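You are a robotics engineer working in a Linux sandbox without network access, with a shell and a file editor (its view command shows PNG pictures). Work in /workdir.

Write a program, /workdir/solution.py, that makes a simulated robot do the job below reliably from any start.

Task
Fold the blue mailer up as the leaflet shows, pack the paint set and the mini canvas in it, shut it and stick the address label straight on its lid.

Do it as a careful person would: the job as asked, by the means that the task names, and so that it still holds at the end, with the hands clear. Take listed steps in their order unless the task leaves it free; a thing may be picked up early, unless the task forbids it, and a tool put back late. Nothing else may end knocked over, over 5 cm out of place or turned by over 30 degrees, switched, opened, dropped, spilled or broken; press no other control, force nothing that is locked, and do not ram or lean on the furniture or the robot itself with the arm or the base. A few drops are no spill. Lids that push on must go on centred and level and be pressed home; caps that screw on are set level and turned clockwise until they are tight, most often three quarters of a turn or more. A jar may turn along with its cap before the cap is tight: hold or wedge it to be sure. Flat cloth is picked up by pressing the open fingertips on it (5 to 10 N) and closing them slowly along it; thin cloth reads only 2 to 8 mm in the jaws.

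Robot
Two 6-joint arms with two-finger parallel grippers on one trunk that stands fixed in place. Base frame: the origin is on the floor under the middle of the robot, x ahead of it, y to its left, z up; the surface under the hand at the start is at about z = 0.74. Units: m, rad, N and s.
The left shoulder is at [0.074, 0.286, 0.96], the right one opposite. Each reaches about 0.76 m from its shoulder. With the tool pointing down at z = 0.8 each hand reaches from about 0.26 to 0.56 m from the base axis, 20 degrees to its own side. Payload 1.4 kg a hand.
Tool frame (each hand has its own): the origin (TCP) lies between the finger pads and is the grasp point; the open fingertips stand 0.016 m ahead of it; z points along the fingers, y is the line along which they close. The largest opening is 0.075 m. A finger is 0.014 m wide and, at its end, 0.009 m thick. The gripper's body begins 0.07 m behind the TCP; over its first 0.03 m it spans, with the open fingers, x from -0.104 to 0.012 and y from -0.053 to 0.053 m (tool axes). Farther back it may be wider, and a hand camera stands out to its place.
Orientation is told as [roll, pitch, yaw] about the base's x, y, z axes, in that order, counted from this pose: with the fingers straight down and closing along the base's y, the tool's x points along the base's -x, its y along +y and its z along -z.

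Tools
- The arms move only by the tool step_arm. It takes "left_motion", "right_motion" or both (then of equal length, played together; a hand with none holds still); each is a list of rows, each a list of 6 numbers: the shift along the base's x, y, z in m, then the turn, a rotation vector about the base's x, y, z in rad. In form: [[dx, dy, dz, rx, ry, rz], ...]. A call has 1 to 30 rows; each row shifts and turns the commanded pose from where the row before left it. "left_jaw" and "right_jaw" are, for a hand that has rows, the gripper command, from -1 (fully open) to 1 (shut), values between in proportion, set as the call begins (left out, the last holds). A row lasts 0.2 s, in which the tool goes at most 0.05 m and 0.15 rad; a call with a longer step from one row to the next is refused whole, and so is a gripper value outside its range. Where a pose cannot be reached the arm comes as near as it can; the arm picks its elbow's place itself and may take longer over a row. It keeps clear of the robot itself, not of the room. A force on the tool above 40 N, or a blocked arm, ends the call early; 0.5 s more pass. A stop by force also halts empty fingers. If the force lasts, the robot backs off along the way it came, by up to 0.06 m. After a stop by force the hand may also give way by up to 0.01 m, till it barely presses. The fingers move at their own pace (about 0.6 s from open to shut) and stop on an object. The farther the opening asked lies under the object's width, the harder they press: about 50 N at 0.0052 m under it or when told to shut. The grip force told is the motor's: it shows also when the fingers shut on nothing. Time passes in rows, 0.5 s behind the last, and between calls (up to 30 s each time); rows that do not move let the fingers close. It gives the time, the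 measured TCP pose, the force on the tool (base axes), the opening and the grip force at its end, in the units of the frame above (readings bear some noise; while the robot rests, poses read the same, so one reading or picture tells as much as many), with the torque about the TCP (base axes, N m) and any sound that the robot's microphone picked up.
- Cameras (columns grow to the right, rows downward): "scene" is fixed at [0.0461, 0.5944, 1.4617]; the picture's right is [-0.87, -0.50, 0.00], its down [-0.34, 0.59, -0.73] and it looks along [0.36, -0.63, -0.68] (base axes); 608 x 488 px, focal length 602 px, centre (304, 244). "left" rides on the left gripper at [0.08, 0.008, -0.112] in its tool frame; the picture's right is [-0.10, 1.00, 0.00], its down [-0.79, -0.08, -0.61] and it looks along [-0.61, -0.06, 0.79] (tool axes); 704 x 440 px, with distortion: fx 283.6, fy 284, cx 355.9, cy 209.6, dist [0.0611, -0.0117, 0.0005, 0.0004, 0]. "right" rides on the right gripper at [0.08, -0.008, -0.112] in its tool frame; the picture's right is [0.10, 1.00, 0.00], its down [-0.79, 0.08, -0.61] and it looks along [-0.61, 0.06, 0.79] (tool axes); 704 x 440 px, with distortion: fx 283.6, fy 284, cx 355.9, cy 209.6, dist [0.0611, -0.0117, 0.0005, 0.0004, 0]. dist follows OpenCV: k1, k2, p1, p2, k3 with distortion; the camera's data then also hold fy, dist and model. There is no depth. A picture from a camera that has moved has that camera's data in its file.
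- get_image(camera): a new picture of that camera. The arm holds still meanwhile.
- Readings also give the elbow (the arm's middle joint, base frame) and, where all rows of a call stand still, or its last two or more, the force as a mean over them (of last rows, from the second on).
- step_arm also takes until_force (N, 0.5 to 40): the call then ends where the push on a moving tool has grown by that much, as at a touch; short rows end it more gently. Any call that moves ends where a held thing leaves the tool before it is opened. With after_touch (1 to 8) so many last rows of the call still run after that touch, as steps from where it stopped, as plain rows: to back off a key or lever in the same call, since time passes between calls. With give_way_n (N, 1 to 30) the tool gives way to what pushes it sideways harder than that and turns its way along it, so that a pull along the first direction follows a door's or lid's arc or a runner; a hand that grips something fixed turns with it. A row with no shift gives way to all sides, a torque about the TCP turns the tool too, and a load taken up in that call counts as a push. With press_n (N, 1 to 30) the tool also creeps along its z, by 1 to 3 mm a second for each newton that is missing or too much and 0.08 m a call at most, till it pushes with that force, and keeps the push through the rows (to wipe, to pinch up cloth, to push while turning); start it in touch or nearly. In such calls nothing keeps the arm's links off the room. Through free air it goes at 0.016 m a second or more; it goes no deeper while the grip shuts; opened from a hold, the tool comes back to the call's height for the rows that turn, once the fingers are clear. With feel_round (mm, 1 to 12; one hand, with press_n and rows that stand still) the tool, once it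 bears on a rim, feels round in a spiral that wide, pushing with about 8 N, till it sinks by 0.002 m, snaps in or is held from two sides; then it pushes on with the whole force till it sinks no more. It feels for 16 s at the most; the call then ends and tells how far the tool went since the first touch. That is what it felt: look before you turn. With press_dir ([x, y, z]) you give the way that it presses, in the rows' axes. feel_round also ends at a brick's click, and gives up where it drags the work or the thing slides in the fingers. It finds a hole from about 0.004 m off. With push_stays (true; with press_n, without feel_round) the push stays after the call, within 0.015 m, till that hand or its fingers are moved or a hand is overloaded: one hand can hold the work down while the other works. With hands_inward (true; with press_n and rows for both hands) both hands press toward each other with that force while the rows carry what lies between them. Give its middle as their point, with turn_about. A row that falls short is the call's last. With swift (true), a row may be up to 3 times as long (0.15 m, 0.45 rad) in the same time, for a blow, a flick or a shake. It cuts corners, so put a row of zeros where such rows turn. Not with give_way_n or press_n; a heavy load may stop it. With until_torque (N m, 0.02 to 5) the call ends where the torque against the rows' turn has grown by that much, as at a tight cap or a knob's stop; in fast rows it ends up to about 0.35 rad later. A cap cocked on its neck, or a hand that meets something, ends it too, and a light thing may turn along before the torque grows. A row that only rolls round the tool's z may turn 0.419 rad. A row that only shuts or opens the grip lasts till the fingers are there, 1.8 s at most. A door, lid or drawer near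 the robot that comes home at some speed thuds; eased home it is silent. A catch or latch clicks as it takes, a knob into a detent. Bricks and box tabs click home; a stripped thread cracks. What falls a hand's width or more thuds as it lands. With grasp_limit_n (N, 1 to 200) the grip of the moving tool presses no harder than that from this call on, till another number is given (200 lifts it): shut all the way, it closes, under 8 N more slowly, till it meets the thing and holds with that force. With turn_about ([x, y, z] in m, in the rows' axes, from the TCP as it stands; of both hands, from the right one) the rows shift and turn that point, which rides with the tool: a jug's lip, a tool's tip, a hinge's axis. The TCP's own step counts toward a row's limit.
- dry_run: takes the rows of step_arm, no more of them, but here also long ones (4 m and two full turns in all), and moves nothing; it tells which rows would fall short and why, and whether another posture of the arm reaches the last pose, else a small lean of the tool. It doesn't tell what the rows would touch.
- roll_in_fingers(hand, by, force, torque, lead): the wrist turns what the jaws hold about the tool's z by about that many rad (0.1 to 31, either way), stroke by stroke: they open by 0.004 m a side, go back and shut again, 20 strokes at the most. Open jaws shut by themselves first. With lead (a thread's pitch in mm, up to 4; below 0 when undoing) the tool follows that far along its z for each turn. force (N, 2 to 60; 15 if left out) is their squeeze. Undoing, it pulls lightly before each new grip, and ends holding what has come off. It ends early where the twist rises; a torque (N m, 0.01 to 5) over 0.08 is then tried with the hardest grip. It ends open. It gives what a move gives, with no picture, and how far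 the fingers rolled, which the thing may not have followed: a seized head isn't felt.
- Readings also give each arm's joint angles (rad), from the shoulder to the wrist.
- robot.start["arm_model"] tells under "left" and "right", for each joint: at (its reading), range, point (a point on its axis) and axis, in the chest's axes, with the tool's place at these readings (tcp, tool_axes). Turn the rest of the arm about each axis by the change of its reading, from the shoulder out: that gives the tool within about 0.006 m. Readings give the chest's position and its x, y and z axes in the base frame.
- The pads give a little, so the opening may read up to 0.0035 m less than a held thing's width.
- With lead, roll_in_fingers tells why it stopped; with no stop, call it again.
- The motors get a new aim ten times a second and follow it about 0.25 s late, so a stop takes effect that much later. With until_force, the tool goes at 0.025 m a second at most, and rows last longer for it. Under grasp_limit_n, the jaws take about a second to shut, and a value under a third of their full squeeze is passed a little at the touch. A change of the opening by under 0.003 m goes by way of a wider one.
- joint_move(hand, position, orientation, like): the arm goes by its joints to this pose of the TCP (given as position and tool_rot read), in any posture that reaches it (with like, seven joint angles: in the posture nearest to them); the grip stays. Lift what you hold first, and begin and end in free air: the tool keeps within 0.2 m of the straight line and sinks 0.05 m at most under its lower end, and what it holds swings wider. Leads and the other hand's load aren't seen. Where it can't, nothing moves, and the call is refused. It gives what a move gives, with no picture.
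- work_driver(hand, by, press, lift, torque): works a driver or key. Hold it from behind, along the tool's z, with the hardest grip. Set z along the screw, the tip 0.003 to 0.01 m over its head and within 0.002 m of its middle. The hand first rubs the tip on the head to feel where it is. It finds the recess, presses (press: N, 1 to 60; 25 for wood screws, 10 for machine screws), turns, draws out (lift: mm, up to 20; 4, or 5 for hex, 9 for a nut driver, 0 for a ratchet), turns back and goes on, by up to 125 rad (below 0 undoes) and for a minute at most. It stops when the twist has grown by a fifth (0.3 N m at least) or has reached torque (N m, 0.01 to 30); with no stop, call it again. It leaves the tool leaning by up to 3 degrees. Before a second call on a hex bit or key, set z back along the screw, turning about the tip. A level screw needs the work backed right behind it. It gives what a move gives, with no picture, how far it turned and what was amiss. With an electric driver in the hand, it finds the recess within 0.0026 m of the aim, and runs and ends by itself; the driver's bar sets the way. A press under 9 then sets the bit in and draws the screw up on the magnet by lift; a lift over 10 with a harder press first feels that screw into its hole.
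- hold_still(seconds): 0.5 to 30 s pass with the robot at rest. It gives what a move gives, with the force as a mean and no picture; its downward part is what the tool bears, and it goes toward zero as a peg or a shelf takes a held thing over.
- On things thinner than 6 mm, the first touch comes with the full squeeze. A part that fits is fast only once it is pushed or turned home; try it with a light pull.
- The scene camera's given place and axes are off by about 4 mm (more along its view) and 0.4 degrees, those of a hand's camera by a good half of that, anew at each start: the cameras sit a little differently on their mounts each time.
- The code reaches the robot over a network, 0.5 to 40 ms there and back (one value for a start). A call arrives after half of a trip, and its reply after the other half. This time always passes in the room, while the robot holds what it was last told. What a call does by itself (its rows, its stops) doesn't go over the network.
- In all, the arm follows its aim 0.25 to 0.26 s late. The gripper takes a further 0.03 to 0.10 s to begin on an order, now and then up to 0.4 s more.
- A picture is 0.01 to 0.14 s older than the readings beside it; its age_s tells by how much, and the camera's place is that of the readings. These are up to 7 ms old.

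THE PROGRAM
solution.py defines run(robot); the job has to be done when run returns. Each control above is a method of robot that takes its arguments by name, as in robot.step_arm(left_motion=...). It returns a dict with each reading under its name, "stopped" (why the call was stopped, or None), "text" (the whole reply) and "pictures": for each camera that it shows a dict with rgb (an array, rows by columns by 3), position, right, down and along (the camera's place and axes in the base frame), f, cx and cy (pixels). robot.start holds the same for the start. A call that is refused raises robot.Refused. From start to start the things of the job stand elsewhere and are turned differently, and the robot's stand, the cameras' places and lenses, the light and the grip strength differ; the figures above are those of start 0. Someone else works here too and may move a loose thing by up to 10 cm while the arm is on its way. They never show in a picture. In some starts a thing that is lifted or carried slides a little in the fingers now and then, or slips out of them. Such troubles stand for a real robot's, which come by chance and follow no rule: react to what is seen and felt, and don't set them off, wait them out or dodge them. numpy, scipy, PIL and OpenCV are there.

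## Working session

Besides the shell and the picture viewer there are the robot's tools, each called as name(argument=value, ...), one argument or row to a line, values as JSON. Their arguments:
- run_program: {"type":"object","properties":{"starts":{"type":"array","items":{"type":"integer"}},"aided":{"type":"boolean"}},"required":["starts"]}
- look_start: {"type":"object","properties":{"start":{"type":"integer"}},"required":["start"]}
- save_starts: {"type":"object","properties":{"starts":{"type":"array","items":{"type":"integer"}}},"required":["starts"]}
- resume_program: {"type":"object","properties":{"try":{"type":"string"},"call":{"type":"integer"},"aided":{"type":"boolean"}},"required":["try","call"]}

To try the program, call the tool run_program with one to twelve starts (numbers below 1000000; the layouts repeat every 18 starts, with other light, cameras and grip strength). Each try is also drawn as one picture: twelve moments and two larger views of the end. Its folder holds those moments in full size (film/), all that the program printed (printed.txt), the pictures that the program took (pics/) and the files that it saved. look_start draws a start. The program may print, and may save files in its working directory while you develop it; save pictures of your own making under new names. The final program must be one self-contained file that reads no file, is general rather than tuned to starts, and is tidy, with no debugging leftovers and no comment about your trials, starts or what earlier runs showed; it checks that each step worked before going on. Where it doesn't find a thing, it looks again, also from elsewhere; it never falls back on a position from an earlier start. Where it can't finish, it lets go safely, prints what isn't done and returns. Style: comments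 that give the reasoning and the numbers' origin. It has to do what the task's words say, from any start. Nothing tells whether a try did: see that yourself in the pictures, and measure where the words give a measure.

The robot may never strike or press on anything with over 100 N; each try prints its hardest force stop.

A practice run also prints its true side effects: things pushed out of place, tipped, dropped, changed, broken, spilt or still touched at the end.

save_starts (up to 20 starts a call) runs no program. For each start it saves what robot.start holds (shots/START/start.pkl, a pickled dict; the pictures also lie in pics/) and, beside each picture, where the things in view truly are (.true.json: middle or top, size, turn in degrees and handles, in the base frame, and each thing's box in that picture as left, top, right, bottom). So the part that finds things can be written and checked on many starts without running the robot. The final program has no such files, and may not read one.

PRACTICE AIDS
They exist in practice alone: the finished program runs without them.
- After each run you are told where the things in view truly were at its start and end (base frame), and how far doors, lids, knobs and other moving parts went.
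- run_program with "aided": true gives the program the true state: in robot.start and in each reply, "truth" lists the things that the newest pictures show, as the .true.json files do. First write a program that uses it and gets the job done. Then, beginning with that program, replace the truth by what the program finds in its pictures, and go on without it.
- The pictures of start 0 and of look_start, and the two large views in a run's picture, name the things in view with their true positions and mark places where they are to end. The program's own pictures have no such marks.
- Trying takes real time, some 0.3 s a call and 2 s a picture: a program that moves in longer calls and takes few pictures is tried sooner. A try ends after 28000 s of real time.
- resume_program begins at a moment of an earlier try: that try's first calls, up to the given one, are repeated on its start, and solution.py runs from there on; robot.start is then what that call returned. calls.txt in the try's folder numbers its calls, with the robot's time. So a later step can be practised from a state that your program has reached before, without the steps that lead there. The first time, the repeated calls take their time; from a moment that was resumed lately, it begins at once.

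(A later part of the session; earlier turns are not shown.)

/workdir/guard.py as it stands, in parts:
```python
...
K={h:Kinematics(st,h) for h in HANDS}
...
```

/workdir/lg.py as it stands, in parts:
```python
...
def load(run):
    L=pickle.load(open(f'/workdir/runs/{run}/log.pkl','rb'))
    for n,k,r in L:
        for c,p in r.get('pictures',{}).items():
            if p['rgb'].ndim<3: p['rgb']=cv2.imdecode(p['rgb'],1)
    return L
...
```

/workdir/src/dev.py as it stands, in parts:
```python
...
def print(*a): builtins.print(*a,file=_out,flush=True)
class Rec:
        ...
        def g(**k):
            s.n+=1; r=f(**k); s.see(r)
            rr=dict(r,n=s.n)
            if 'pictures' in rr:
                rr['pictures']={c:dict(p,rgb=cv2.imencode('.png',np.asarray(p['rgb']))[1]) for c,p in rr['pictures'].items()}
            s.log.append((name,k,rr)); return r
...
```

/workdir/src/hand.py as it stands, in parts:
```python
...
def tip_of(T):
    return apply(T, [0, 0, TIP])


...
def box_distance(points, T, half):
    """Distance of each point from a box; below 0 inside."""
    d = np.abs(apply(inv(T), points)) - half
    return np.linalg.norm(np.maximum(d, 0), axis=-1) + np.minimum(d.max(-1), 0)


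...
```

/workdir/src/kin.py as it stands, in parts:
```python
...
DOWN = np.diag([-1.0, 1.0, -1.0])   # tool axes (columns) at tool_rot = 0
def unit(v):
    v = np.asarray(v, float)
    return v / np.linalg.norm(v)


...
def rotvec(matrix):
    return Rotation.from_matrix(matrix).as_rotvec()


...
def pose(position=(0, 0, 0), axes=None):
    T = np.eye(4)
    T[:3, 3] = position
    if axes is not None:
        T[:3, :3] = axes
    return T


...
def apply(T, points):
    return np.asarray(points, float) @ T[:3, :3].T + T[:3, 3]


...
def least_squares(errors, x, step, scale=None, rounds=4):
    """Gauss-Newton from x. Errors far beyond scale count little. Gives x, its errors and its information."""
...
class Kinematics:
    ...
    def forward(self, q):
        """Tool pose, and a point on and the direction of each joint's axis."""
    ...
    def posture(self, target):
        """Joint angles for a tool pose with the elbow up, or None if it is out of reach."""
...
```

```bash
cd /workdir; cat src/see.py src/blank.py src/survey.py src/dev.py x.py build.py
```

```text
class Camera:
    """A picture with its lens, and the pose (columns: right, down, along) it was taken from."""

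    def __init__(self, picture):
        self.rgb = np.asarray(picture["rgb"])
        self.f = np.array([picture["f"], picture.get("fy", picture["f"])])
        # The given centre counts from the picture's corner, numpy from the first pixel's middle.
        self.centre = np.array([picture["cx"], picture["cy"]]) - 0.5
        self.dist = np.array(picture.get("dist", np.zeros(5)), float)
        axes = np.array([picture["right"], picture["down"], picture["along"]], float).T
        self.T = pose(picture["position"], Rotation.from_matrix(axes).as_matrix())
        self.given, self.arm = self.T, None
        f = self.rgb.astype(np.float32)
        self.blue = (f[..., 2] - f[..., 0]) / (f[..., 2] + f[..., 0] + 20)
        self.chroma = f[..., 2] - f[..., 0]

    def project(self, points, T=None):
        T = self.T if T is None else T
        p = (np.asarray(points, float) - T[:3, 3]) @ T[:3, :3]
        z = np.maximum(p[..., 2], 1e-3)
        x, y = p[..., 0] / z, p[..., 1] / z
        k1, k2, p1, p2, k3 = self.dist
        r2 = np.minimum(x * x + y * y, 3.0)   # the polynomial holds inside the picture only
        g = 1 + r2 * (k1 + r2 * (k2 + r2 * k3))
        out = np.stack([x * g + 2 * p1 * x * y + p2 * (r2 + 2 * x * x),
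                        y * g + p1 * (r2 + 2 * y * y) + 2 * p2 * x * y], -1)
        return out * self.f + self.centre

    def rays(self, pixels):
        K = np.array([[self.f[0], 0, self.centre[0]], [0, self.f[1], self.centre[1]], [0, 0, 1]])
        p = cv2.undistortPoints(np.asarray(pixels, float).reshape(-1, 1, 2), K, self.dist).reshape(-1, 2)
        return np.c_[p, np.ones(len(p))] @ self.T[:3, :3].T

    def on_plane(self, pixels, z):
        d = self.rays(pixels)
        return self.T[:3, 3] + d * ((z - self.T[2, 3]) / d[:, 2])[:, None]

    def inside(self, pixels, border=2):
        h, w = self.rgb.shape[:2]
        return ((pixels[..., 0] > border) & (pixels[..., 0] < w - 1 - border)
                & (pixels[..., 1] > border) & (pixels[..., 1] < h - 1 - border))


def sample(image, pixels):
    p = np.asarray(pixels, np.float32)
    flat = p.reshape(-1, p.shape[-2], 2) if p.ndim > 2 else p[None]
    out = cv2.remap(image, flat[..., 0], flat[..., 1], cv2.INTER_LINEAR, borderMode=cv2.BORDER_REPLICATE)
    return out.reshape(p.shape[:-1] + image.shape[2:])


CARD = 0.003
# The right half of the blank's outline (mm): x along the floor, y towards the lid.
HALF_OUTLINE = np.array([
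    (0, -98), (7, -101), (10, -108.2), (85, -108.2), (88, -105.6), (105.6, -104.4), (131, -89.8), (131, -55),
    (128, -52), (131, -50.3), (149.4, -50.3), (149.4, -46), (154, -46), (212, -43), (212, -9), (215, -7),
    (215, 7), (212, 9), (212, 43), (154, 46), (149.4, 46), (149.4, 50.3), (131, 50.3), (128, 52), (131, 55),
    (131, 89.8), (105.6, 104.4), (88, 105.6), (85, 108.2), (79, 109.5), (90, 113.2), (103, 121.2), (116, 134.3),
    (128, 150), (128, 177.4), (79.8, 195.4), (79.4, 202.5), (73.6, 203), (73.7, 235), (71, 243), (66.3, 249.3),
    (59.6, 253.5), (52, 255.3), (0, 255.3)]) / 1000
OUTLINE = np.vstack([HALF_OUTLINE, (HALF_OUTLINE * [-1, 1])[-2:0:-1]])


def edge_points(polygon, step=0.004, shortest=0.012):
    """Points along a counter-clockwise polygon, clear of its corners, and their outward normals."""
    points, normals = [], []
    for a, b in zip(polygon, np.roll(polygon, -1, 0)):
        length = np.linalg.norm(b - a)
        if length >= shortest:
            t = (b - a) / length
            for s in np.linspace(0.003, length - 0.003, int((length - 0.006) / step) + 1):
                points.append([*(a + t * s), 0])
                normals.append([t[1], -t[0], 0])
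    return np.array(points), np.array(normals)


RIM, RIM_NORMALS = edge_points(OUTLINE)


def match_rim(camera, T, blank, reach):
    """Where the flat blank's rim shows against the table, up to reach pixels from where it is expected.

    Gives the rim's points (blank frame), the pixels found and the direction in which each was sought.
    """
    normals = RIM_NORMALS @ blank[:3, :3].T
    # Where the cut face is turned to the camera, its lower edge borders on the table.
    facing = ((T[:3, 3] - apply(blank, RIM)) * normals).sum(1) > 0
    local = RIM + np.where(facing, 0, CARD)[:, None] * EZ
    points = apply(blank, local)
    p = camera.project(points, T)
    t = camera.project(points + 0.001 * np.cross(EZ, normals), T) - p
    n = np.c_[t[:, 1], -t[:, 0]]
    n /= np.linalg.norm(n, axis=1)[:, None] + 1e-9
    n *= np.sign(((camera.project(points + 0.001 * normals, T) - p) * n).sum(1))[:, None]
    s = np.arange(-reach - 4, reach + 4.01, 0.5)
    pixels = p[:, None] + s[None, :, None] * n[:, None]
    blue, chroma = sample(camera.blue, pixels), sample(camera.chroma, pixels)
    good = (blue[:, :-16] > 0.22) & (blue[:, 16:] < -0.03) & camera.inside(pixels[:, 8:-8], 4)
    drop = (chroma[:, 6:-10] - chroma[:, 10:-6]) * good
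    best = np.argmax(drop * (1 - 0.3 * np.abs(s[8:-8]) / reach), 1)
    ok = good[np.arange(len(best)), best]
    window = best[:, None] + np.arange(2, 15)
    weight = np.maximum(-np.diff(np.take_along_axis(chroma, window, 1)), 0) ** 2
    offset = (weight * (s[window][:, :-1] + 0.25)).sum(1) / (weight.sum(1) + 1e-6)
    return local[ok], (p + offset[:, None] * n)[ok], n[ok]


def card_evidence(camera):
    """+1 where the picture shows blue card, -1 where it shows the table, else 0."""
    return (camera.blue > 0.22).astype(np.float32) - (camera.blue < -0.03)


def table_map(camera, image, cell, corner, shape, z=TABLE):
    """An image as seen from straight above; rows run along x, columns along y."""
    points = np.dstack([*(np.indices(shape) * cell + np.reshape(corner, (2, 1, 1))), np.full(shape, z)])
    pixels = camera.project(points)
    seen = camera.inside(pixels) & ((points - camera.T[:3, 3]) @ camera.T[:3, 2] > 0.05)
    return (sample(image, pixels).T * seen.T).T


def find_blank(cameras):
    """The flat blank's pose to within a centimetre or two, and how well it fits (0 to 1)."""
    cell, corner, half = 0.006, np.array([-0.2, -0.7]), 48
    evidence = sum(table_map(c, card_evidence(c), cell, corner, (200, 234)) for c in cameras)
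    evidence = np.clip(evidence, -1, 1)
    best = (0.0, None)
    for yaw in np.radians(np.arange(0, 360, 3)):
        inside = np.zeros((2 * half + 1,) * 2, np.uint8)
        corners = (OUTLINE @ rot(yaw * EZ)[:2, :2].T / cell + half)[:, ::-1]
        cv2.fillPoly(inside, [np.round(corners * 16).astype(np.int32)], 1, shift=4)
        # Card inside the outline counts for it, card in a band round it against it.
        template = 2.0 * inside - cv2.dilate(inside, np.ones((9, 9)))
        score = cv2.matchTemplate(evidence, template.astype(np.float32), cv2.TM_CCORR) / np.abs(template).sum()
        at = np.unravel_index(score.argmax(), score.shape)
        if score[at] > best[0]:
            best = (score[at], on_table(*(corner + (np.array(at) + half) * cell), yaw))
    return best[1], best[0]


GRID = np.array([(x, y, 0) for x in np.arange(-0.24, 0.24, 0.01) for y in np.arange(-0.14, 0.29, 0.01)])
GRID_SIGN = np.array([cv2.pointPolygonTest(OUTLINE.astype(np.float32), (x, y), False) for x, y, _ in GRID])


def locate_camera(camera, blank, doubt):
    """The camera's pose against the flat blank, with its covariance; None if too little of the rim shows.

    The pose that the camera comes with may be off by doubt (rad).
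    """
    evidence = cv2.GaussianBlur(card_evidence(camera), (0, 0), 2)
    points = apply(blank, GRID)

    def overlap(T):
        pixels = camera.project(points, T)
        return (sample(evidence, pixels) * camera.inside(pixels)) @ GRID_SIGN

    T = camera.T
    for span in (doubt, doubt / 3):
        turns = itertools.product(np.linspace(-span, span, 7), np.linspace(-span, span, 7), (-span / 2, 0, span / 2))
        T = max((T @ pose(axes=rot(turn)) for turn in turns), key=overlap)
    for reach in (14, 9, 5, 3, 2):
        local, pixels, normals = match_rim(camera, T, blank, reach)
        if len(local) < 60:
            return None
        # The seventh unknown is how far blur makes the card seem to spread (pixels).
        x, errors, information = least_squares(
            lambda x: np.r_[((camera.project(apply(blank, local), nudged(T, x[:6])) - pixels) * normals).sum(1) + x[6],
                            8 * (x[6] + 0.55)], np.zeros(7), 1e-6, reach / 5, 2)
        T = nudged(T, x[:6])
    camera.dbg=(x[6],np.median(np.abs(errors)),len(errors))
    if np.median(np.abs(errors)) > 0.6:
        return None
    # The rim's errors go together along each edge, so a pixel each; the rest is the joints' play.
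    return inv(blank) @ T, np.linalg.inv(information)[:6, :6] + np.diag([0.0003] * 3 + [0.001] * 3) ** 2


def parked(arm):
    """Out of the cameras' way, above everything that stands on the table."""
    return pose([0.25, arm.side * 0.42, 0.98], DOWN)


def attitude(arm, yaw=0, outward=0, back=0):
    """Tool axes: turned inward by yaw, the wrist then leaning to its own side and to the robot (degrees)."""
    lean = np.radians([-arm.side * outward, -back, 0])
    return rot(lean) @ rot(np.radians(-arm.side * yaw) * EZ) @ DOWN


# The attitudes span those in which the hands later work; every other one is taken from higher up.
SURVEY_ATTITUDES = [(0, 0, 0), (0, 25, -15), (0, 45, 0), (-45, 35, 0), (-70, 15, 10), (-45, 0, 0), (0, -20, 10),
                    (0, 0, 35), (45, 30, 25), (85, 0, 30), (90, 35, 0), (90, 0, 0), (45, 15, -20), (40, 0, 0)]


def survey_pose(arm, lens, blank, axes, clearance):
    """The pose in this attitude from which the hand's camera sees most of the blank's rim."""
    height = TABLE + clearance - (OPEN_HAND @ axes.T)[:, 2].min()
    rim = apply(blank, RIM[::4])
    # The leaflet stands just behind the blank.
    farthest = max(0.50, rim[:, 0].max())
    options = []
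    for x, y in itertools.product(np.arange(0.22, 0.47, 0.03), np.arange(-0.08, 0.27, 0.03)):
        T = pose([x, arm.side * y, height], axes)
        shape = apply(T, OPEN_HAND)
        if shape[:, 0].max() < farthest and box_distance(shape, *PLATE).min() > 0.05:
            pixels = lens.project(rim, T @ arm.mount)
            # The gripper hides the picture's lower half; a view from nearer the middle is sharper.
            seen = lens.inside(pixels, 15) & (pixels[:, 1] < 250)
            options.append((-seen.mean() + 0.5 * np.linalg.norm(T[:2, 3] - rim[:, :2].mean(0)), x, y, T))
    for *_, T in sorted(options)[:25]:
        if arm.kin.margin(arm.kin.posture(T)) > 0.08:
            return T
    return None


def fit_calibration(rig, sightings, blank):
    """Both arms' calibrations and the blank's pose, from camera poses that were seen against the blank."""
    arms = list(rig.arms.values())
    size = len(Arm.SPREAD)
    weights = {id(c): c.arm.weight(c.q) for c, _, _ in sightings if c.arm}
    whiten = [np.linalg.inv(np.linalg.cholesky(covariance)) for _, _, covariance in sightings]

    def unpack(z):
        fixes = {arm: Arm.USUAL + Arm.SPREAD * z[3 + k * size:3 + (k + 1) * size] for k, arm in enumerate(arms)}
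        return on_table(*(np.r_[blank[:2, 3], yaw_of(blank)] + 0.05 * z[:3])), fixes

    def errors(z):
        place, fixes = unpack(z)
        out = [z]
        for (camera, seen, _), W in zip(sightings, whiten):
            arm, T = camera.arm, camera.given
            if arm:
                T = arm.correction(camera.q, fixes[arm], weights[id(camera)]) @ camera.reading @ arm.lens(fixes[arm])
            d = inv(place @ seen) @ T
            out.append(W @ np.r_[d[:3, 3], cv2.Rodrigues(d[:3, :3])[0].ravel()])
        return np.concatenate(out)

    z, left_over, _ = least_squares(errors, np.zeros(3 + 2 * size), 1e-3, 4.0, 3)
    place, fixes = unpack(z)
    for arm in arms:
        command = arm.solve(arm.aim, arm.q)[0]
        arm.fix = fixes[arm]
        arm.aim = arm.correction(arm.q) @ command
    return place, left_over[len(z):].reshape(-1, 6)


def calibrate(rig):
    """Finds the flat blank and uses it as the target on which both arms are calibrated."""
    arms = list(rig.arms.values())
    cameras = [Camera(p) for p in rig.robot.start["pictures"].values()]
    rig.swing({arm: parked(arm) for arm in arms})
    scene = rig.look("scene")
    blank, quality = find_blank(cameras + [scene])
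    if quality < 0.5:
        raise Trouble("the flat mailer isn't to be seen")
    sightings = []
    found = locate_camera(scene, blank, 0.02)
    if found:
        sightings.append((scene, found[0], found[1] + np.diag([0.004, 0.004, 0.008, 0.007, 0.007, 0.007]) ** 2))
    for arm in arms:
        lens = Camera(rig.robot.start["pictures"][arm.hand])
        for k, angles in enumerate(SURVEY_ATTITUDES):
            # 0.1 m clears the label feeder, the tallest thing near the blank.
            T = survey_pose(arm, lens, blank, attitude(arm, *angles), 0.15 - 0.05 * (k % 4 > 0))
            if T is None:
                print('no pose',arm.hand,angles)
                continue
            rig.swing({arm: T})
            camera = rig.look(arm.hand)
            found = locate_camera(camera, blank, 0.12)
            if found:
                sightings.append((camera, *found))
        rig.swing({arm: parked(arm)})
    blank, errors = fit_calibration(rig, sightings, blank)
    return blank, sightings


import pickle,base64,builtins,traceback
np.set_printoptions(precision=2,suppress=True,linewidth=200)
_out=open('out.txt','w')
def print(*a): builtins.print(*a,file=_out,flush=True)
class Rec:
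    """development only: records all replies"""
    def __init__(s, robot):
        s.r=robot; s.start=robot.start; s.Refused=robot.Refused; s.log=[('start',{},robot.start)]; s.n=N0; s.truth={}; s.marks={}
        s.see(robot.start)
    def see(s,r):
        for t in r.get('truth',[]): s.truth[t['name']]=dict(t,n=s.n)
    def __getattr__(s,name):
        f=getattr(s.r,name)
        def g(**k):
            s.n+=1; r=f(**k); s.see(r)
            rr=dict(r,n=s.n)
            if 'pictures' in rr:
                rr['pictures']={c:dict(p,rgb=cv2.imencode('.png',np.asarray(p['rgb']))[1]) for c,p in rr['pictures'].items()}
            s.log.append((name,k,rr)); return r
        return g
    def angles(s):
        return ' '.join(f"{''.join(w[0] for w in n[12:].split())}={t['now']:.0f}" for n,t in sorted(s.truth.items()) if 'now' in t and t['n']==s.n and abs(t['now'])>0.5)
    def save(s): pickle.dump(s.log,open('log.pkl','wb'))
def mark(rig,name,**extra):
    r=rig.robot; d={h:{k:v for k,v in a.__dict__.items() if k!='kin'} for h,a in rig.arms.items()}
    r.marks[name]=dict(n=r.n,arms=d,kin={h:a.kin.__dict__ for h,a in rig.arms.items()},extra=extra)
    r.marks[name]=pickle.loads(pickle.dumps(r.marks[name]))
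    pickle.dump(r.marks,open('marks.pkl','wb')); print('== mark',name,r.n)
def restore(robot):
    rig=Rig.__new__(Rig); rig.robot=robot; rig.arms={}; rig.reply=robot.start
    for h in HANDS:
        a=Arm.__new__(Arm); a.__dict__.update(STATE['arms'][h]); a.kin=Kinematics.__new__(Kinematics); a.kin.__dict__.update(STATE['kin'][h]); rig.arms[h]=a
    rig.left,rig.right=rig.arms['left'],rig.arms['right']
    return rig,STATE['extra']
def run(robot):
    rec=Rec(robot)
    try: main(rec)
    except Exception: print(traceback.format_exc()); builtins.print('EXC')
    finally: rec.save()

KJ=np.array([150,250,120,20,10,12.])
def sync(a): a.command,a.aim=a.reading,a.now()
def ang(robot,*names): return [robot.truth.get('blue mailer '+n,{'now':-1})['now'] for n in names]
class X:
    """experiment helper"""
    def __init__(s,rig,B): s.rig=rig; s.B=B
    def bt(s,p,z,y): return s.B@tool(np.array(p,float)/1000,np.array(z,float),np.array(y,float))
    def st(s,a):
        T=inv(s.B)@a.now(); return (tip_of(T)*1000).round(1), (a.force@s.B[:3,:3]).round(0), round(a.opening*1000,1)
    def show(s,t,*arms,cam='scene'):
        r=s.rig.robot; s.rig.look(cam); m=r.truth['blue mailer']
        print(t,*[v for a in arms for v in s.st(a)],r.angles(),m['centre'][:2],m['yaw'],m['tilt'] or '','' if m['n']==r.n else 'OLD')
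    def truth(s):
        m=s.rig.robot.truth['blue mailer']; yaw=np.radians(m['yaw'])
        if np.cos(yaw)*s.B[0,0]+np.sin(yaw)*s.B[1,0]<0: yaw+=np.pi
        return on_table(*m['centre'][:2],yaw)
    def tie(s): s.G=s.B@inv(s.truth())
    def update(s):
        if s.rig.robot.truth['blue mailer']['centre'][0]: s.B=s.G@s.truth()
def low(axes,opening=0):
    """how far the tip block's lowest corner is under the tip's middle"""
    c=np.array([(x,y*(0.0085+opening/2),0) for x in (-0.006,0.007) for y in (-1,1)])
    return -(c@axes.T)[:,2].min()
def loaded(arm,T,force):
    c,q=arm.solve(T,arm.kin.posture(T) if arm.kin.posture(T) is not None else arm.q)
    if q is None: raise Trouble('no reach %s'%T[:3,3])
    T0,J=arm.kin.jacobian(q); p=tip_of(T)-T[:3,3]
    T1=arm.kin.forward(q+J.T@np.r_[force,np.cross(p,force)]/KJ)[0]
    return pose(T[:3,3]+T1[:3,3]-T0[:3,3],T1[:3,:3]@T0[:3,:3].T@T[:3,:3])
import sys,pickle,base64
# build.py exp.py [run mark]
mods=[l.strip() for l in open('src/ORDER')]
s=''.join(open(f'src/{m}.py').read() for m in mods)
s+='\nN0=0\nSTATE=None\n'+open('src/dev.py').read()
if len(sys.argv)>2:
    m=pickle.load(open(f'runs/{sys.argv[2]}/marks.pkl','rb'))[sys.argv[3]]
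    s+=f"\nSTATE=pickle.loads(base64.b64decode({base64.b64encode(pickle.dumps(m))!r}))\nN0={m['n']}\n"
    print('resume',sys.argv[2],m['n'])
s+=open(sys.argv[1]).read()
compile(s,'solution.py','exec')
open('solution.py','w').write(s)
```

```bash
cd /workdir; cat guard.py t1.py e22.py e23.py lg.py; ls runs | tail -12
```

```text
from lg import *
import re
D,st=pickle.load(open('runs/029_start7/guard.pkl','rb'))
K={h:Kinematics(st,h) for h in HANDS}
body=[];arms=[]
for P,t in D:
    m=re.search(r'right hand would fall short.*?\(row (\d+): the arm would meet the (robot|other).*?short by ([\d.]+)',t)
    if not m or 'left hand' in t: continue
    i=int(m[1])-1
    if i<2: continue
    s=float(m[3]); T=P['right'][i]
    if m[2]=='robot' and 'left' not in P: body.append(shifted(T,[s,0,0]))
    elif m[2]=='other' and 'left' in P: arms.append((P['left'][0],shifted(T,[0,-s,0])))
if __name__=='__main__':
  print(len(body),len(arms))
  rows=[]
  for T in body:
    q=K['right'].posture(T); 
    if q is None: continue
    _,p,a=K['right'].forward(q); cam=apply(T,[0.08,-0.008,-0.112])
    rows.append(np.r_[tip_of(T)*1000,box_distance(apply(T,OPEN_HAND),*PLATE).min()*1000,cam*1000,box_distance(cam,*PLATE)*1000,box_distance(p[4],*PLATE)*1000,box_distance(p[3],*PLATE)*1000])
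  rows=np.array(rows).round(); print(rows[np.argsort(rows[:,6])][::4].astype(int))
from guard import *
from scipy import optimize
def pts(T,h):
    q=K[h].posture(T)
    if q is None: return None
    _,p,a=K[h].forward(q); return T,p,a,q
Bd=[x for x in (pts(T,'right') for T in body) if x]
Ar=[(pts(a,'left'),pts(b,'right')) for a,b in arms]; Ar=[x for x in Ar if x[0] and x[1]]
HP=hand_shape(0.075); nb=len(HP)-32
def groups(X,v,h):
    T,p,a,q=X; s=1 if h=='left' else -1
    W=apply(T,[-0.046,0,-0.16]); out=unit(p[4]-W)
    cam=np.array([v[0],s*0.008,v[1]]); root=np.array([-0.046,0,v[2]])
    return [(apply(T,HP[:nb]),v[3]),(apply(T,cam[None]),v[4]),(apply(T,np.linspace(root,cam,8)),v[5]),(apply(T,np.linspace([-0.046,0,-0.11],[-0.046,0,-0.17],4)),v[6]),((W+out*v[7])[None],v[8]),(p[3][None],v[9]),(np.linspace(p[3],p[2],10)[1:],v[10])]
def f(v,det=False):
    pl=pose([0,0,(v[12]+v[13])/2]),np.array([v[11],0.43,(v[13]-v[12])/2]); r=[];w=[]
    for X in Bd:
        d=[box_distance(P,*pl).min()-m for P,m in groups(X,v,'right')]; r.append(min(d)-v[14]); w.append(np.argmin(d))
    for A,B in Ar:
        ga,gb=groups(A,v,'left'),groups(B,v,'right')
        d=np.array([[np.sqrt(((P[:,None]-Q[None])**2).sum(-1).min())-m-n for Q,n in gb] for P,m in ga]); r.append(d.min()-v[14]); w.append(np.unravel_index(d.argmin(),d.shape))
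    return (np.array(r),w) if det else np.r_[r,(v-v0)*0.1]
v0=np.array([0.088,-0.125,-0.125,0.0,0.018,0.008,0.03,0.05,0.035,0.035,0.03,0.16,0.835,0.86,0.01])
v,e,_=least_squares(f,v0,1e-4,0.004,5)
print(v*1000); r,w=f(v,True); n=len(Bd)
print(np.percentile(r[:n],[0,5,25,50,75,95,100])*1000,np.percentile(r[n:],[0,5,25,50,75,95,100])*1000)
import collections
G=collections.defaultdict(list)
for a,b in zip(r,w): G[str(np.sort(np.atleast_1d(b)))].append(a*1000)
for k,x in G.items(): print(k,len(x),np.percentile(x,[0,25,50,75,100]).round())
def main(robot):
    rig,ex=restore(robot); L,R=rig.left,rig.right
    x=X(rig,ex['B']); x.G=ex['G']
    def cage(target,depth,speed,trail=0,**opt):
        B0=x.B; g={}; pre={}
        for a,p,d in ((L,(-0.074,0.198),(-.6,.8)),(R,(0.131,-0.050),(.707,-.707))):
            P=[]
            way=apply(target,[*p,0])-apply(B0,[*p,0]); way=unit(way)
            A=rot(np.cross(EZ,way)*np.radians(trail))@attitude(a,0,8,15)
            for s,out in [(0,0.024)]+[(s,0.006) for s in np.linspace(0,1,7)]+[(1,0.022)]:
                P.append(with_tip(apply(between(B0,target,s),[*(np.array(p)+out*np.array(d)),low(A)-depth/1000]),A))
            g[a]=P
        rig.swing({a:shifted(g[a][0],0.05*EZ) for a in g},jaws={L:0,R:0})
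        rig.move({a:shifted(g[a][0],0.012*EZ) for a in g}); rig.move({a:g[a][:2] for a in g},speed=0.05)
        z=lambda:np.array([(tip_of(a.now())[2]-low(a.now()[:3,:3])-TABLE)*1000 for a in g])
        o=[z(),L.force.round(0),R.force.round(0)]
        s=rig.move({a:g[a][2:-1] for a in g},speed=speed,**opt); o+=[z(),L.force.round(0),R.force.round(0),s]
        rig.move({a:[shifted(g[a][-1],0.006*EZ),shifted(g[a][-1],0.05*EZ)] for a in g}); rig.look('scene'); x.update()
        print(depth,speed,trail,opt,*o,'err',(x.B[:2,3]-target[:2,3])*1000,round(np.degrees(wrap(yaw_of(x.B)-yaw_of(target))),1))
    cage(on_table(0.36,-0.09,0),2,0.06)
    cage(on_table(0.36,-0.07,np.radians(30)),2,0.06)
    cage(on_table(0.36,-0.10,np.radians(-20)),3,0.1)
    cage(on_table(0.36,-0.07,np.radians(30)),1,0.1,trail=10)
    cage(on_table(0.35,-0.08,0),2,0.1,trail=10)
    mark(rig,'a',B=x.B,G=x.G); print(x.B[:2,3],np.degrees(yaw_of(x.B)))
import re
def main(robot):
    rig=Rig(robot); L,R=rig.left,rig.right
    rig.swing({a:parked(a) for a in (L,R)})
    def row(A,B): return np.r_[B[:3,3]-A[:3,3],rotvec(B[:3,:3]@A[:3,:3].T)].tolist()
    rng=np.random.default_rng(0); D=[]
    def probe(paths):
        k={a.hand+'_motion':[row(A,B) for A,B in zip([a.command]+P,P)] for a,P in paths.items()}
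        try: t=robot.r.dry_run(**k)['text']
        except robot.Refused as e: t='REF '+str(e)
        D.append(({a.hand:P for a,P in paths.items()},t))
        if len(D)%60==1: print(t[:400])
    while len(D)<220:
        A=attitude(R,rng.choice([-60,-30,0,0,45,90,120]),rng.choice([0,0,20,40]),rng.choice([-15,0,0,15,30,45]))
        y=rng.uniform(-0.35,0.05); z=rng.choice([0.75,0.75,0.79,0.84,0.9])
        P=[with_tip([x,y,z],A) for x in np.arange(0.42,0.14,-0.01)]
        P=[T for T in P if R.kin.posture(T) is not None]
        if len(P)>12: probe({R:[shifted(P[0],[0,0,0])]+P[:29]})
    while len(D)<480:
        att=lambda a:attitude(a,rng.choice([-60,0,0,0,45,90]),rng.choice([0,0,20,40]),rng.choice([-10,0,0,15,30]))
        A,Bm=att(L),att(R); x=rng.uniform(0.31,0.41); z=rng.choice([0.75,0.75,0.80,0.85]); TL=with_tip([rng.uniform(0.31,0.41),0.02,0.75],A)
        P=[with_tip([x,y,z],Bm) for y in np.arange(-0.24,0.04,0.01)]
        P=[T for T in P if R.kin.posture(T) is not None]
        if len(P)>20 and L.kin.posture(TL) is not None: probe({L:[TL]*(len(P)+1),R:[P[0]]+P})
    pickle.dump((D,{k:v for k,v in robot.start.items() if k!='pictures'}),open('guard.pkl','wb'))
import pickle,sys,glob
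exec(''.join(open(f'/workdir/src/{m.strip()}.py').read() for m in open('/workdir/src/ORDER')))
np.set_printoptions(precision=2,suppress=True,linewidth=200)
def load(run):
    L=pickle.load(open(f'/workdir/runs/{run}/log.pkl','rb'))
    for n,k,r in L:
        for c,p in r.get('pictures',{}).items():
            if p['rgb'].ndim<3: p['rgb']=cv2.imdecode(p['rgb'],1)
    return L
def grid(ims,cols,name='/workdir/pics/z.png'):
    h=max(i.shape[0] for i in ims); w=max(i.shape[1] for i in ims)
    ims=[np.pad(i,((0,h-i.shape[0]),(0,w-i.shape[1]),(0,0))) for i in ims]
    while len(ims)%cols: ims.append(ims[0]*0)
    cv2.imwrite(name,np.vstack([np.hstack(ims[i:i+cols]) for i in range(0,len(ims),cols)])[...,::-1])
019_start7
020_start7
021_start7
022_start7
023_start7
024_start7
025_start7
026_start1
026_start10
027_start10
028_start10
029_start7
```

View /workdir/start0/pics/000_scene.png

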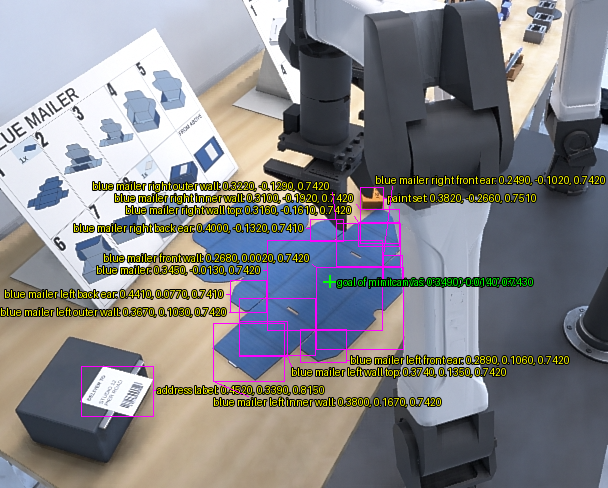

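```bash
cd /workdir; cat > t1.py <<'E'
from guard import *
from scipy import optimize
import os
def pts(T,h):
    q=K[h].posture(T)
    if q is None: return None
    _,p,a=K[h].forward(q); return T,p,a,q
if not os.path.exists('/tmp/g.pkl'):
    Bd=[x for x in (pts(T,'right') for T in body) if x]
    Ar=[(pts(a,'left'),pts(b,'right')) for a,b in arms]; Ar=[x for x in Ar if x[0] and x[1]]
    pickle.dump((Bd,Ar),open('/tmp/g.pkl','wb'))
Bd,Ar=pickle.load(open('/tmp/g.pkl','rb'))
print(K['right'].points, K['right'].axes, K['right'].tool)
# per attitude, list limits
rows=[]
for T,p,a,q in Bd:
    cam=apply(T,[0.08,-0.008,-0.112]); W=apply(T,[-0.046,0,-0.16])
    rows.append(np.r_[np.degrees(rotvec(T[:3,:3]@DOWN.T)),tip_of(T)*1000,cam*1000,W*1000,p[4]*1000,p[3]*1000])
rows=np.array(rows).round().astype(int)
o=np.lexsort(rows[:,:3].T)
for r in rows[o][::2]: print(r[:3],r[3:6],'cam',r[6:9],'W',r[9:12],'p4',r[12:15])
E
python3 t1.py
```

```text
[[ 0.06 -0.3   0.92]
 [ 0.07 -0.31  0.96]
 [ 0.14 -0.39  1.2 ]
 [ 0.31 -0.58  1.2 ]
 [ 0.34 -0.61  1.12]
 [ 0.31 -0.58  1.09]] [[ 0.    0.    1.  ]
 [ 0.75  0.67  0.  ]
 [ 0.75  0.67  0.  ]
 [ 0.75  0.67  0.  ]
 [-0.67  0.75 -0.01]
 [-0.   -0.01 -1.  ]] [[-1.    0.01 -0.    0.27]
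 [ 0.01  1.   -0.01 -0.58]
 [ 0.   -0.01 -1.    0.96]
 [ 0.    0.    0.    1.  ]]
[  8 -14 -60] [240 -52 790] cam [162  13 899] W [217 -92 964] p4 [238 -59 976]
[  0   0 -60] [ 222 -339  790] cam [ 175 -273  916] W [ 245 -379  964] p4 [ 280 -392  970]
[  0   0 -60] [223 -72 790] cam [176  -6 916] W [ 246 -111  964] p4 [273 -81 970]
[ -8  14 -60] [206 -91 840] cam [193 -26 973] W [ 273 -131 1002] p4 [ 304 -105 1000]
[ -8  14 -60] [ 155 -315  900] cam [ 142 -250 1033] W [ 222 -355 1062] p4 [ 259 -365 1058]
[ 18  10 -59] [222 -41 750] cam [175 -23 890] W [ 245 -138  899] p4 [ 273 -113  915]
[ 18  10 -59] [ 214 -306  840] cam [ 167 -288  980] W [ 237 -403  989] p4 [ 269 -423  989]
[ 10  24 -59] [208 -17 790] cam [197   0 938] W [ 272 -112  928] p4 [303 -87 936]
[ 34 -17 -58] [ 245 -115  840] cam [137 -91 940] W [ 184 -212  979] p4 [ 205 -193 1007]
[ 36  21 -57] [ 217 -207  840] cam [ 170 -238  978] W [ 240 -349  947] p4 [ 276 -363  944]
[ 28  34 -57] [210  22 790] cam [200 -12 935] W [ 270 -117  887] p4 [299 -96 904]
[ 42 -30 -56] [317 -43 750] cam [188 -14 820] W [ 218 -137  867] p4 [ 232 -117  900]
[ 60 -20 -54] [ 275 -299  900] cam [ 144 -309  970] W [ 189 -436  978] p4 [ 210 -467  982]
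[ 23  -9 -30] [289 -69 750] cam [185 -77 856] W [ 285 -151  910] p4 [ 311 -132  931]
[  0   0 -30] [ 188 -323  900] cam [ 115 -290 1026] W [ 228 -346 1074] p4 [ 264 -356 1080]
[  0   0 -30] [ 201 -125  790] cam [128 -92 916] W [ 241 -148  964] p4 [ 269 -121  970]
[  0   0 -30] [ 201 -176  750] cam [ 128 -143  876] W [ 241 -199  924] p4 [ 274 -179  930]
[  0   0 -30] [201 -56 790] cam [128 -23 916] W [241 -79 964] p4 [264 -47 970]
[ 20   5 -30] [ 201 -280  750] cam [ 128 -292  879] W [ 241 -361  905] p4 [ 276 -375  907]
[ 20   5 -30] [201  24 750] cam [128  12 879] W [241 -57 905] p4 [262 -28 923]
[ 16  20 -30] [ 160 -292  900] cam [ 123 -306 1044] W [ 241 -370 1039] p4 [ 276 -385 1031]
[  8 -29 -29] [316 -90 750] cam [190 -57 822] W [ 264 -113  920] p4 [286 -87 940]
[ 27 -24 -29] [318  49 750] cam [190  46 826] W [270 -33 902] p4 [285  -8 929]
[ 39  10 -29] [ 212 -245  900] cam [ 139 -301 1017] W [ 252 -374 1018] p4 [ 285 -392 1012]
[ 39  10 -29] [201  43 790] cam [128 -12 907] W [241 -86 908] p4 [261 -64 935]
[ 31 -39 -28] [ 239 -106  840] cam [  96 -104  881] W [ 150 -186  974] p4 [ 161 -164 1005]
[  0 -45   0] [332  33 790] cam [187  25 822] W [242  33 945] p4 [253  65 965]
[  0 -45   0] [ 334 -199  790] cam [ 189 -207  822] W [ 244 -199  945] p4 [ 264 -184  974]
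[  0 -45   0] [ 280 -344  900] cam [ 135 -352  932] W [ 190 -344 1055] p4 [ 211 -354 1085]
[ 20 -45   0] [ 330 -105  840] cam [ 187 -141  864] W [ 243 -165  985] p4 [ 258 -151 1017]
[ 40 -45   0] [292 -18 750] cam [155 -76 756] W [ 213 -129  866] p4 [ 220 -118  902]
[ 40 -45   0] [ 191 -320  900] cam [  54 -378  906] W [ 112 -431 1016] p4 [ 117 -465  996]
[  0 -30   0] [ 320 -221  790] cam [ 188 -229  859] W [ 273 -221  963] p4 [ 301 -209  987]
[  0 -30   0] [ 321 -325  750] cam [ 189 -333  819] W [ 274 -325  923] p4 [ 303 -329  947]
[  0 -30   0] [183 -22 840] cam [ 51 -30 909] W [ 136  -22 1013] p4 [ 141   16 1023]
[  0 -30   0] [321 -55 750] cam [189 -63 819] W [274 -55 923] p4 [293 -27 942]
[ 40 -30   0] [ 314 -251  750] cam [ 188 -320  789] W [ 274 -365  883] p4 [ 305 -380  900]
[ 40 -30   0] [ 204 -146  900] cam [  78 -215  939] W [ 164 -260 1033] p4 [ 186 -254 1064]
[  0 -15   0] [298   3 750] cam [188  -5 851] W [298   3 929] p4 [318  34 941]
[  0 -15   0] [176 -72 840] cam [ 66 -80 941] W [ 176  -72 1019] p4 [ 189  -37 1030]
[  0 -15   0] [ 299 -204  750] cam [ 189 -212  851] W [ 299 -204  929] p4 [ 330 -189  945]
[ 20 -15   0] [192 -99 790] cam [  83 -145  881] W [ 192 -159  959] p4 [ 213 -135  981]
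[ 40 -15   0] [295 -58 750] cam [ 188 -137  818] W [ 298 -172  888] p4 [ 324 -161  915]
[ 40 -15   0] [ 291 -298  790] cam [ 184 -377  858] W [ 294 -412  928] p4 [ 326 -434  929]
[0 0 0] [ 176 -178  750] cam [  96 -186  876] W [ 222 -178  924] p4 [ 251 -154  930]
[0 0 0] [ 217 -277  790] cam [ 137 -285  916] W [ 263 -277  964] p4 [ 300 -272  970]
[0 0 0] [176 -85 750] cam [ 96 -93 876] W [222 -85 924] p4 [244 -53 930]
[20  0  0] [ 192 -294  900] cam [ 112 -345 1015] W [ 238 -354 1063] p4 [ 273 -368 1065]
[20  0  0] [ 249 -229  750] cam [ 169 -279  865] W [ 295 -288  913] p4 [ 333 -289  920]
[40  0  0] [ 266 -101  750] cam [ 186 -188  841] W [ 312 -212  883] p4 [ 346 -204  898]
[40  0  0] [176  -4 790] cam [ 96 -91 881] W [ 222 -116  923] p4 [242 -95 949]
[40  0  0] [ 266 -254  750] cam [ 186 -341  841] W [ 312 -366  883] p4 [ 347 -380  879]
[ 0 15  0] [ 160 -232  750] cam [ 115 -240  892] W [ 249 -232  906] p4 [ 285 -219  903]
[20 15  0] [162 -38 750] cam [116 -92 881] W [250 -95 896] p4 [277 -68 905]
[40 15  0] [ 191 -193  900] cam [ 143 -286 1006] W [ 277 -300 1017] p4 [ 314 -305 1009]
[  1 -50  42] [294 -81 750] cam [ 179 -172  778] W [ 193 -108  896] p4 [203 -88 926]
[ 26 -44  42] [277 -18 790] cam [ 186 -134  809] W [ 220 -105  936] p4 [232 -90 969]
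[ 26 -44  42] [ 257 -277  750] cam [ 166 -393  769] W [ 200 -364  896] p4 [ 231 -386  907]
[-18 -43  43] [ 314 -120  750] cam [ 189 -182  803] W [214 -88 896] p4 [229 -61 919]
[  7 -36  43] [ 287 -140  750] cam [ 187 -235  806] W [ 227 -169  917] p4 [ 248 -152  944]
[ 32 -30  43] [ 257 -129  750] cam [ 183 -252  791] W [ 244 -217  906] p4 [ 272 -209  931]
[ 38 -16  43] [ 201 -156  840] cam [ 150 -284  896] W [ 234 -242  994] p4 [ 269 -236 1007]
[ 38 -16  43] [ 236 -145  750] cam [ 185 -273  806] W [ 269 -232  904] p4 [ 304 -226  917]
[44 -1 43] [ 205 -212  790] cam [ 180 -344  855] W [ 281 -295  930] p4 [ 318 -300  922]
[ 13 -22  44] [232  50 790] cam [154 -49 870] W [218  20 966] p4 [231  49 988]
[ -6 -14  45] [ 262 -170  750] cam [ 180 -232  858] W [ 249 -137  926] p4 [ 275 -113  940]
[ -6 -14  45] [ 217 -260  840] cam [ 135 -322  948] W [ 204 -227 1016] p4 [ 235 -211 1031]
[ 0  0 45] [214  36 790] cam [163 -26 916] W [247  69 964] p4 [263 103 970]
[ 0  0 45] [ 204 -150  840] cam [ 153 -212  965] W [ 237 -117 1013] p4 [ 263  -90 1020]
[ 6 14 45] [199  -2 750] cam [182 -65 884] W [275  30 909] p4 [297  61 910]
[ 20 -43  85] [ 247 -222  790] cam [ 232 -364  833] W [ 202 -297  947] p4 [ 238 -303  962]
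[ 43 -20  85] [ 213 -235  790] cam [ 244 -375  829] W [ 258 -310  947] p4 [ 296 -318  936]
[ 31 -31  86] [ 228 -159  790] cam [ 236 -301  835] W [ 228 -236  952] p4 [ 264 -229  967]
[  4 -27  88] [ 249 -193  750] cam [ 229 -311  839] W [ 203 -209  923] p4 [ 232 -194  944]
[-24 -24  88] [ 264 -128  790] cam [ 208 -208  903] W [177 -82 940] p4 [192 -51 956]
[ 16 -16  89] [ 190 -324  900] cam [ 198 -442  991] W [ 190 -340 1079] p4 [ 227 -357 1079]
[ 16 -16  89] [227 -65 750] cam [ 235 -183  841] W [227 -81 929] p4 [250 -55 945]
[ 16 -16  89] [ 211 -275  840] cam [ 219 -393  931] W [ 211 -291 1019] p4 [ 250 -294 1025]
[-12 -12  89] [226 -80 840] cam [ 201 -160  963] W [ 181  -34 1008] p4 [ 196    0 1018]
[12 12 89] [ 174 -333  900] cam [ 214 -413 1019] W [ 219 -287 1068] p4 [ 259 -286 1063]
[ 0  0 90] [ 211 -272  840] cam [ 219 -352  965] W [ 211 -226 1013] p4 [ 247 -211 1020]
[ 0  0 90] [211 -34 840] cam [ 219 -114  965] W [ 211   12 1013] p4 [ 228   45 1020]
[-35 -48 111] [ 352 -150  750] cam [ 307 -257  844] W [ 210 -163  860] p4 [ 227 -149  893]
[-47 -27 113] [351  25 750] cam [295 -40 872] W [212  65 856] p4 [222  98 876]
[-47 -27 113] [ 350 -169  750] cam [ 294 -234  872] W [ 211 -129  856] p4 [ 229 -105  883]
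[ 24 -42 114] [256  15 790] cam [ 303 -116  844] W [233 -66 949] p4 [254 -45 974]
[-31 -18 117] [ 169 -204  900] cam [ 147 -269 1032] W [  62 -164 1039] p4 [  60 -126 1045]
[-31 -18 117] [ 301 -152  750] cam [ 279 -218  882] W [ 194 -112  889] p4 [214 -84 907]
[ 16   9 119] [ 247 -221  750] cam [ 325 -286  859] W [ 270 -181  924] p4 [ 306 -164  920]
[  0   0 120] [ 266 -179  790] cam [ 313 -244  916] W [ 243 -139  964] p4 [ 274 -115  970]
[  0   0 120] [266  44 790] cam [313 -21 916] W [243  84 964] p4 [261 118 970]
```

```bash
cd /workdir; cat > t1.py <<'E'
from guard import *
from scipy import optimize
Bd,Ar=pickle.load(open('/tmp/g.pkl','rb'))
Bd=[x for x in Bd if tip_of(x[0])[1]>-0.22 or tip_of(x[0])[2]<0.8]
def spheres(X,v,h):
    T,p,a,q=X; s=1 if h=='left' else -1
    edge=np.array([(0.005,0.0115,0.002),(-0.004,0.0115,0.002),(-0.083,-0.046,v['ft1']),(-0.083,-0.06,v['ft']),(0.005,-0.06,v['ft'])])
    rim=np.vstack([np.linspace(a_,b,6) for a_,b in zip(edge,np.roll(edge,-1,0))])
    fing=np.vstack([np.c_[rim[:,0],sd*(0.0375+0.002+rim[:,2]*2),rim[:,1]] for sd in(-1,1)])
    bod=np.array(list(itertools.product(np.linspace(v['bx0'],v['bx1'],5),np.linspace(-v['by'],v['by'],6),(-0.068,v['bz']))))
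    W=apply(T,[-0.046,0,-0.16]); out=unit(p[4]-W)
    cam=np.array([v['cx'],s*0.008,v['cz']]); root=np.array([-0.046,0,v['rz']])
    G=[(apply(T,fing),0.002),(apply(T,bod),0.005),(apply(T,cam[None]),v['cr']),(apply(T,np.linspace(root,cam,8)),v['sr']),(apply(T,np.linspace([-0.046,0,-0.11],[-0.046,0,-0.17],4)),v['wr']),((W+out*v['o'])[None],v['or']),(p[3][None],v['p3r']),(np.linspace(p[3],p[2],10)[1:],v['fr'])]
    return np.vstack([g[0] for g in G]),np.concatenate([[g[1]]*len(g[0]) for g in G]),np.concatenate([[i]*len(g[0]) for i,g in enumerate(G)])
V0=dict(ft1=0.006,ft=0.009,bx0=-0.087,bx1=0.002,by=0.047,bz=-0.09,cx=0.083,cz=-0.115,cr=0.02,rz=-0.125,sr=0.008,wr=0.03,o=0.05,p3r=0.035,fr=0.03,px=0.157,z0=0.803,z1=0.833); V0['or']=0.03
keys=list(V0); v0=np.array([V0[k] for k in keys]); M=0.010
from scipy.spatial.distance import cdist
def f(x,det=False):
    v=dict(zip(keys,x))
    pl=pose([0,0,(v['z0']+v['z1'])/2]),np.array([v['px'],0.43,(v['z1']-v['z0'])/2]); r=[];w=[]
    for X in Bd:
        P,R,I=spheres(X,v,'right'); d=box_distance(P,*pl)-R; r.append(d.min()-M); w.append(I[d.argmin()])
    for A,B in Ar:
        (P,R,I),(Q,S,J)=spheres(A,v,'left'),spheres(B,v,'right')
        d=cdist(P,Q)-R[:,None]-S; i,j=np.unravel_index(d.argmin(),d.shape); r.append(d.min()-M); w.append((I[i],J[j]))
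    return (np.array(r),w) if det else np.r_[r,(x-v0)*0.3]
s=optimize.least_squares(f,v0,loss='cauchy',f_scale=0.004,diff_step=1e-2,x_scale=0.01,max_nfev=8)
print({k:round(a*1000) for k,a in zip(keys,s.x)}); r,w=f(s.x,True); n=len(Bd)
print(np.percentile(r[:n],[0,5,25,50,75,95,100])*1000,np.percentile(r[n:],[0,5,25,50,75,95,100])*1000)
import collections
G=collections.defaultdict(list)
for a,b in zip(r,w): G[str(np.sort(np.atleast_1d(b)))].append(a*1000)
for k,x in G.items(): print(k,len(x),np.percentile(x,[0,25,50,75,100]).round())
E
time python3 t1.py
```

```text
{'ft1': 11, 'ft': 10, 'bx0': -88, 'bx1': 1, 'by': 47, 'bz': -96, 'cx': 90, 'cz': -124, 'cr': 9, 'rz': -128, 'sr': -21, 'wr': 29, 'o': 67, 'p3r': 49, 'fr': 30, 'px': 156, 'z0': 796, 'z1': 860, 'or': 34}
[-13.    -3.83  -1.47   0.04   1.56   9.98  43.92] [-33.15 -18.75 -11.73  -7.48  -0.1    6.36  20.51]
[0] 81 [-6. -2. -0.  1. 44.]
[2] 52 [-4. -1.  1.  2. 26.]
[1] 11 [-8. -2. -0.  1.  6.]
[4] 5 [ 7.  9.  9. 10. 10.]
[6] 2 [-13. -11.  -9.  -6.  -4.]
[0 5] 25 [-4. -1.  1.  3. 12.]
[0 1] 66 [-16. -12. -10.  -8.  10.]
[0 0] 12 [-12.  -6.  -4.  -3.   5.]
[1 5] 16 [-2.  1.  3.  5. 13.]
[1 1] 34 [-19. -15. -12. -10.  -2.]
[1 2] 6 [-21. -14.  -7.  -2.   2.]
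[5 5] 17 [-7. -4. -2. -1.  4.]
[2 4] 5 [-32. -22.  -8.  -1.   6.]
[0 2] 2 [-14. -12. -11.  -9.  -8.]
[1 6] 2 [-2.  4.  9. 15. 21.]
[2 5] 4 [-1.  1.  3.  4.  7.]
[5 6] 3 [ 0.  3.  6.  9. 12.]
[0 4] 14 [-33. -24. -17. -12.   7.]
[1 4] 3 [-22. -21. -21. -19. -17.]
[4 5] 1 [7. 7. 7. 7. 7.]
real	0m21.571s
user	0m21.667s
sys	0m0.152s
```

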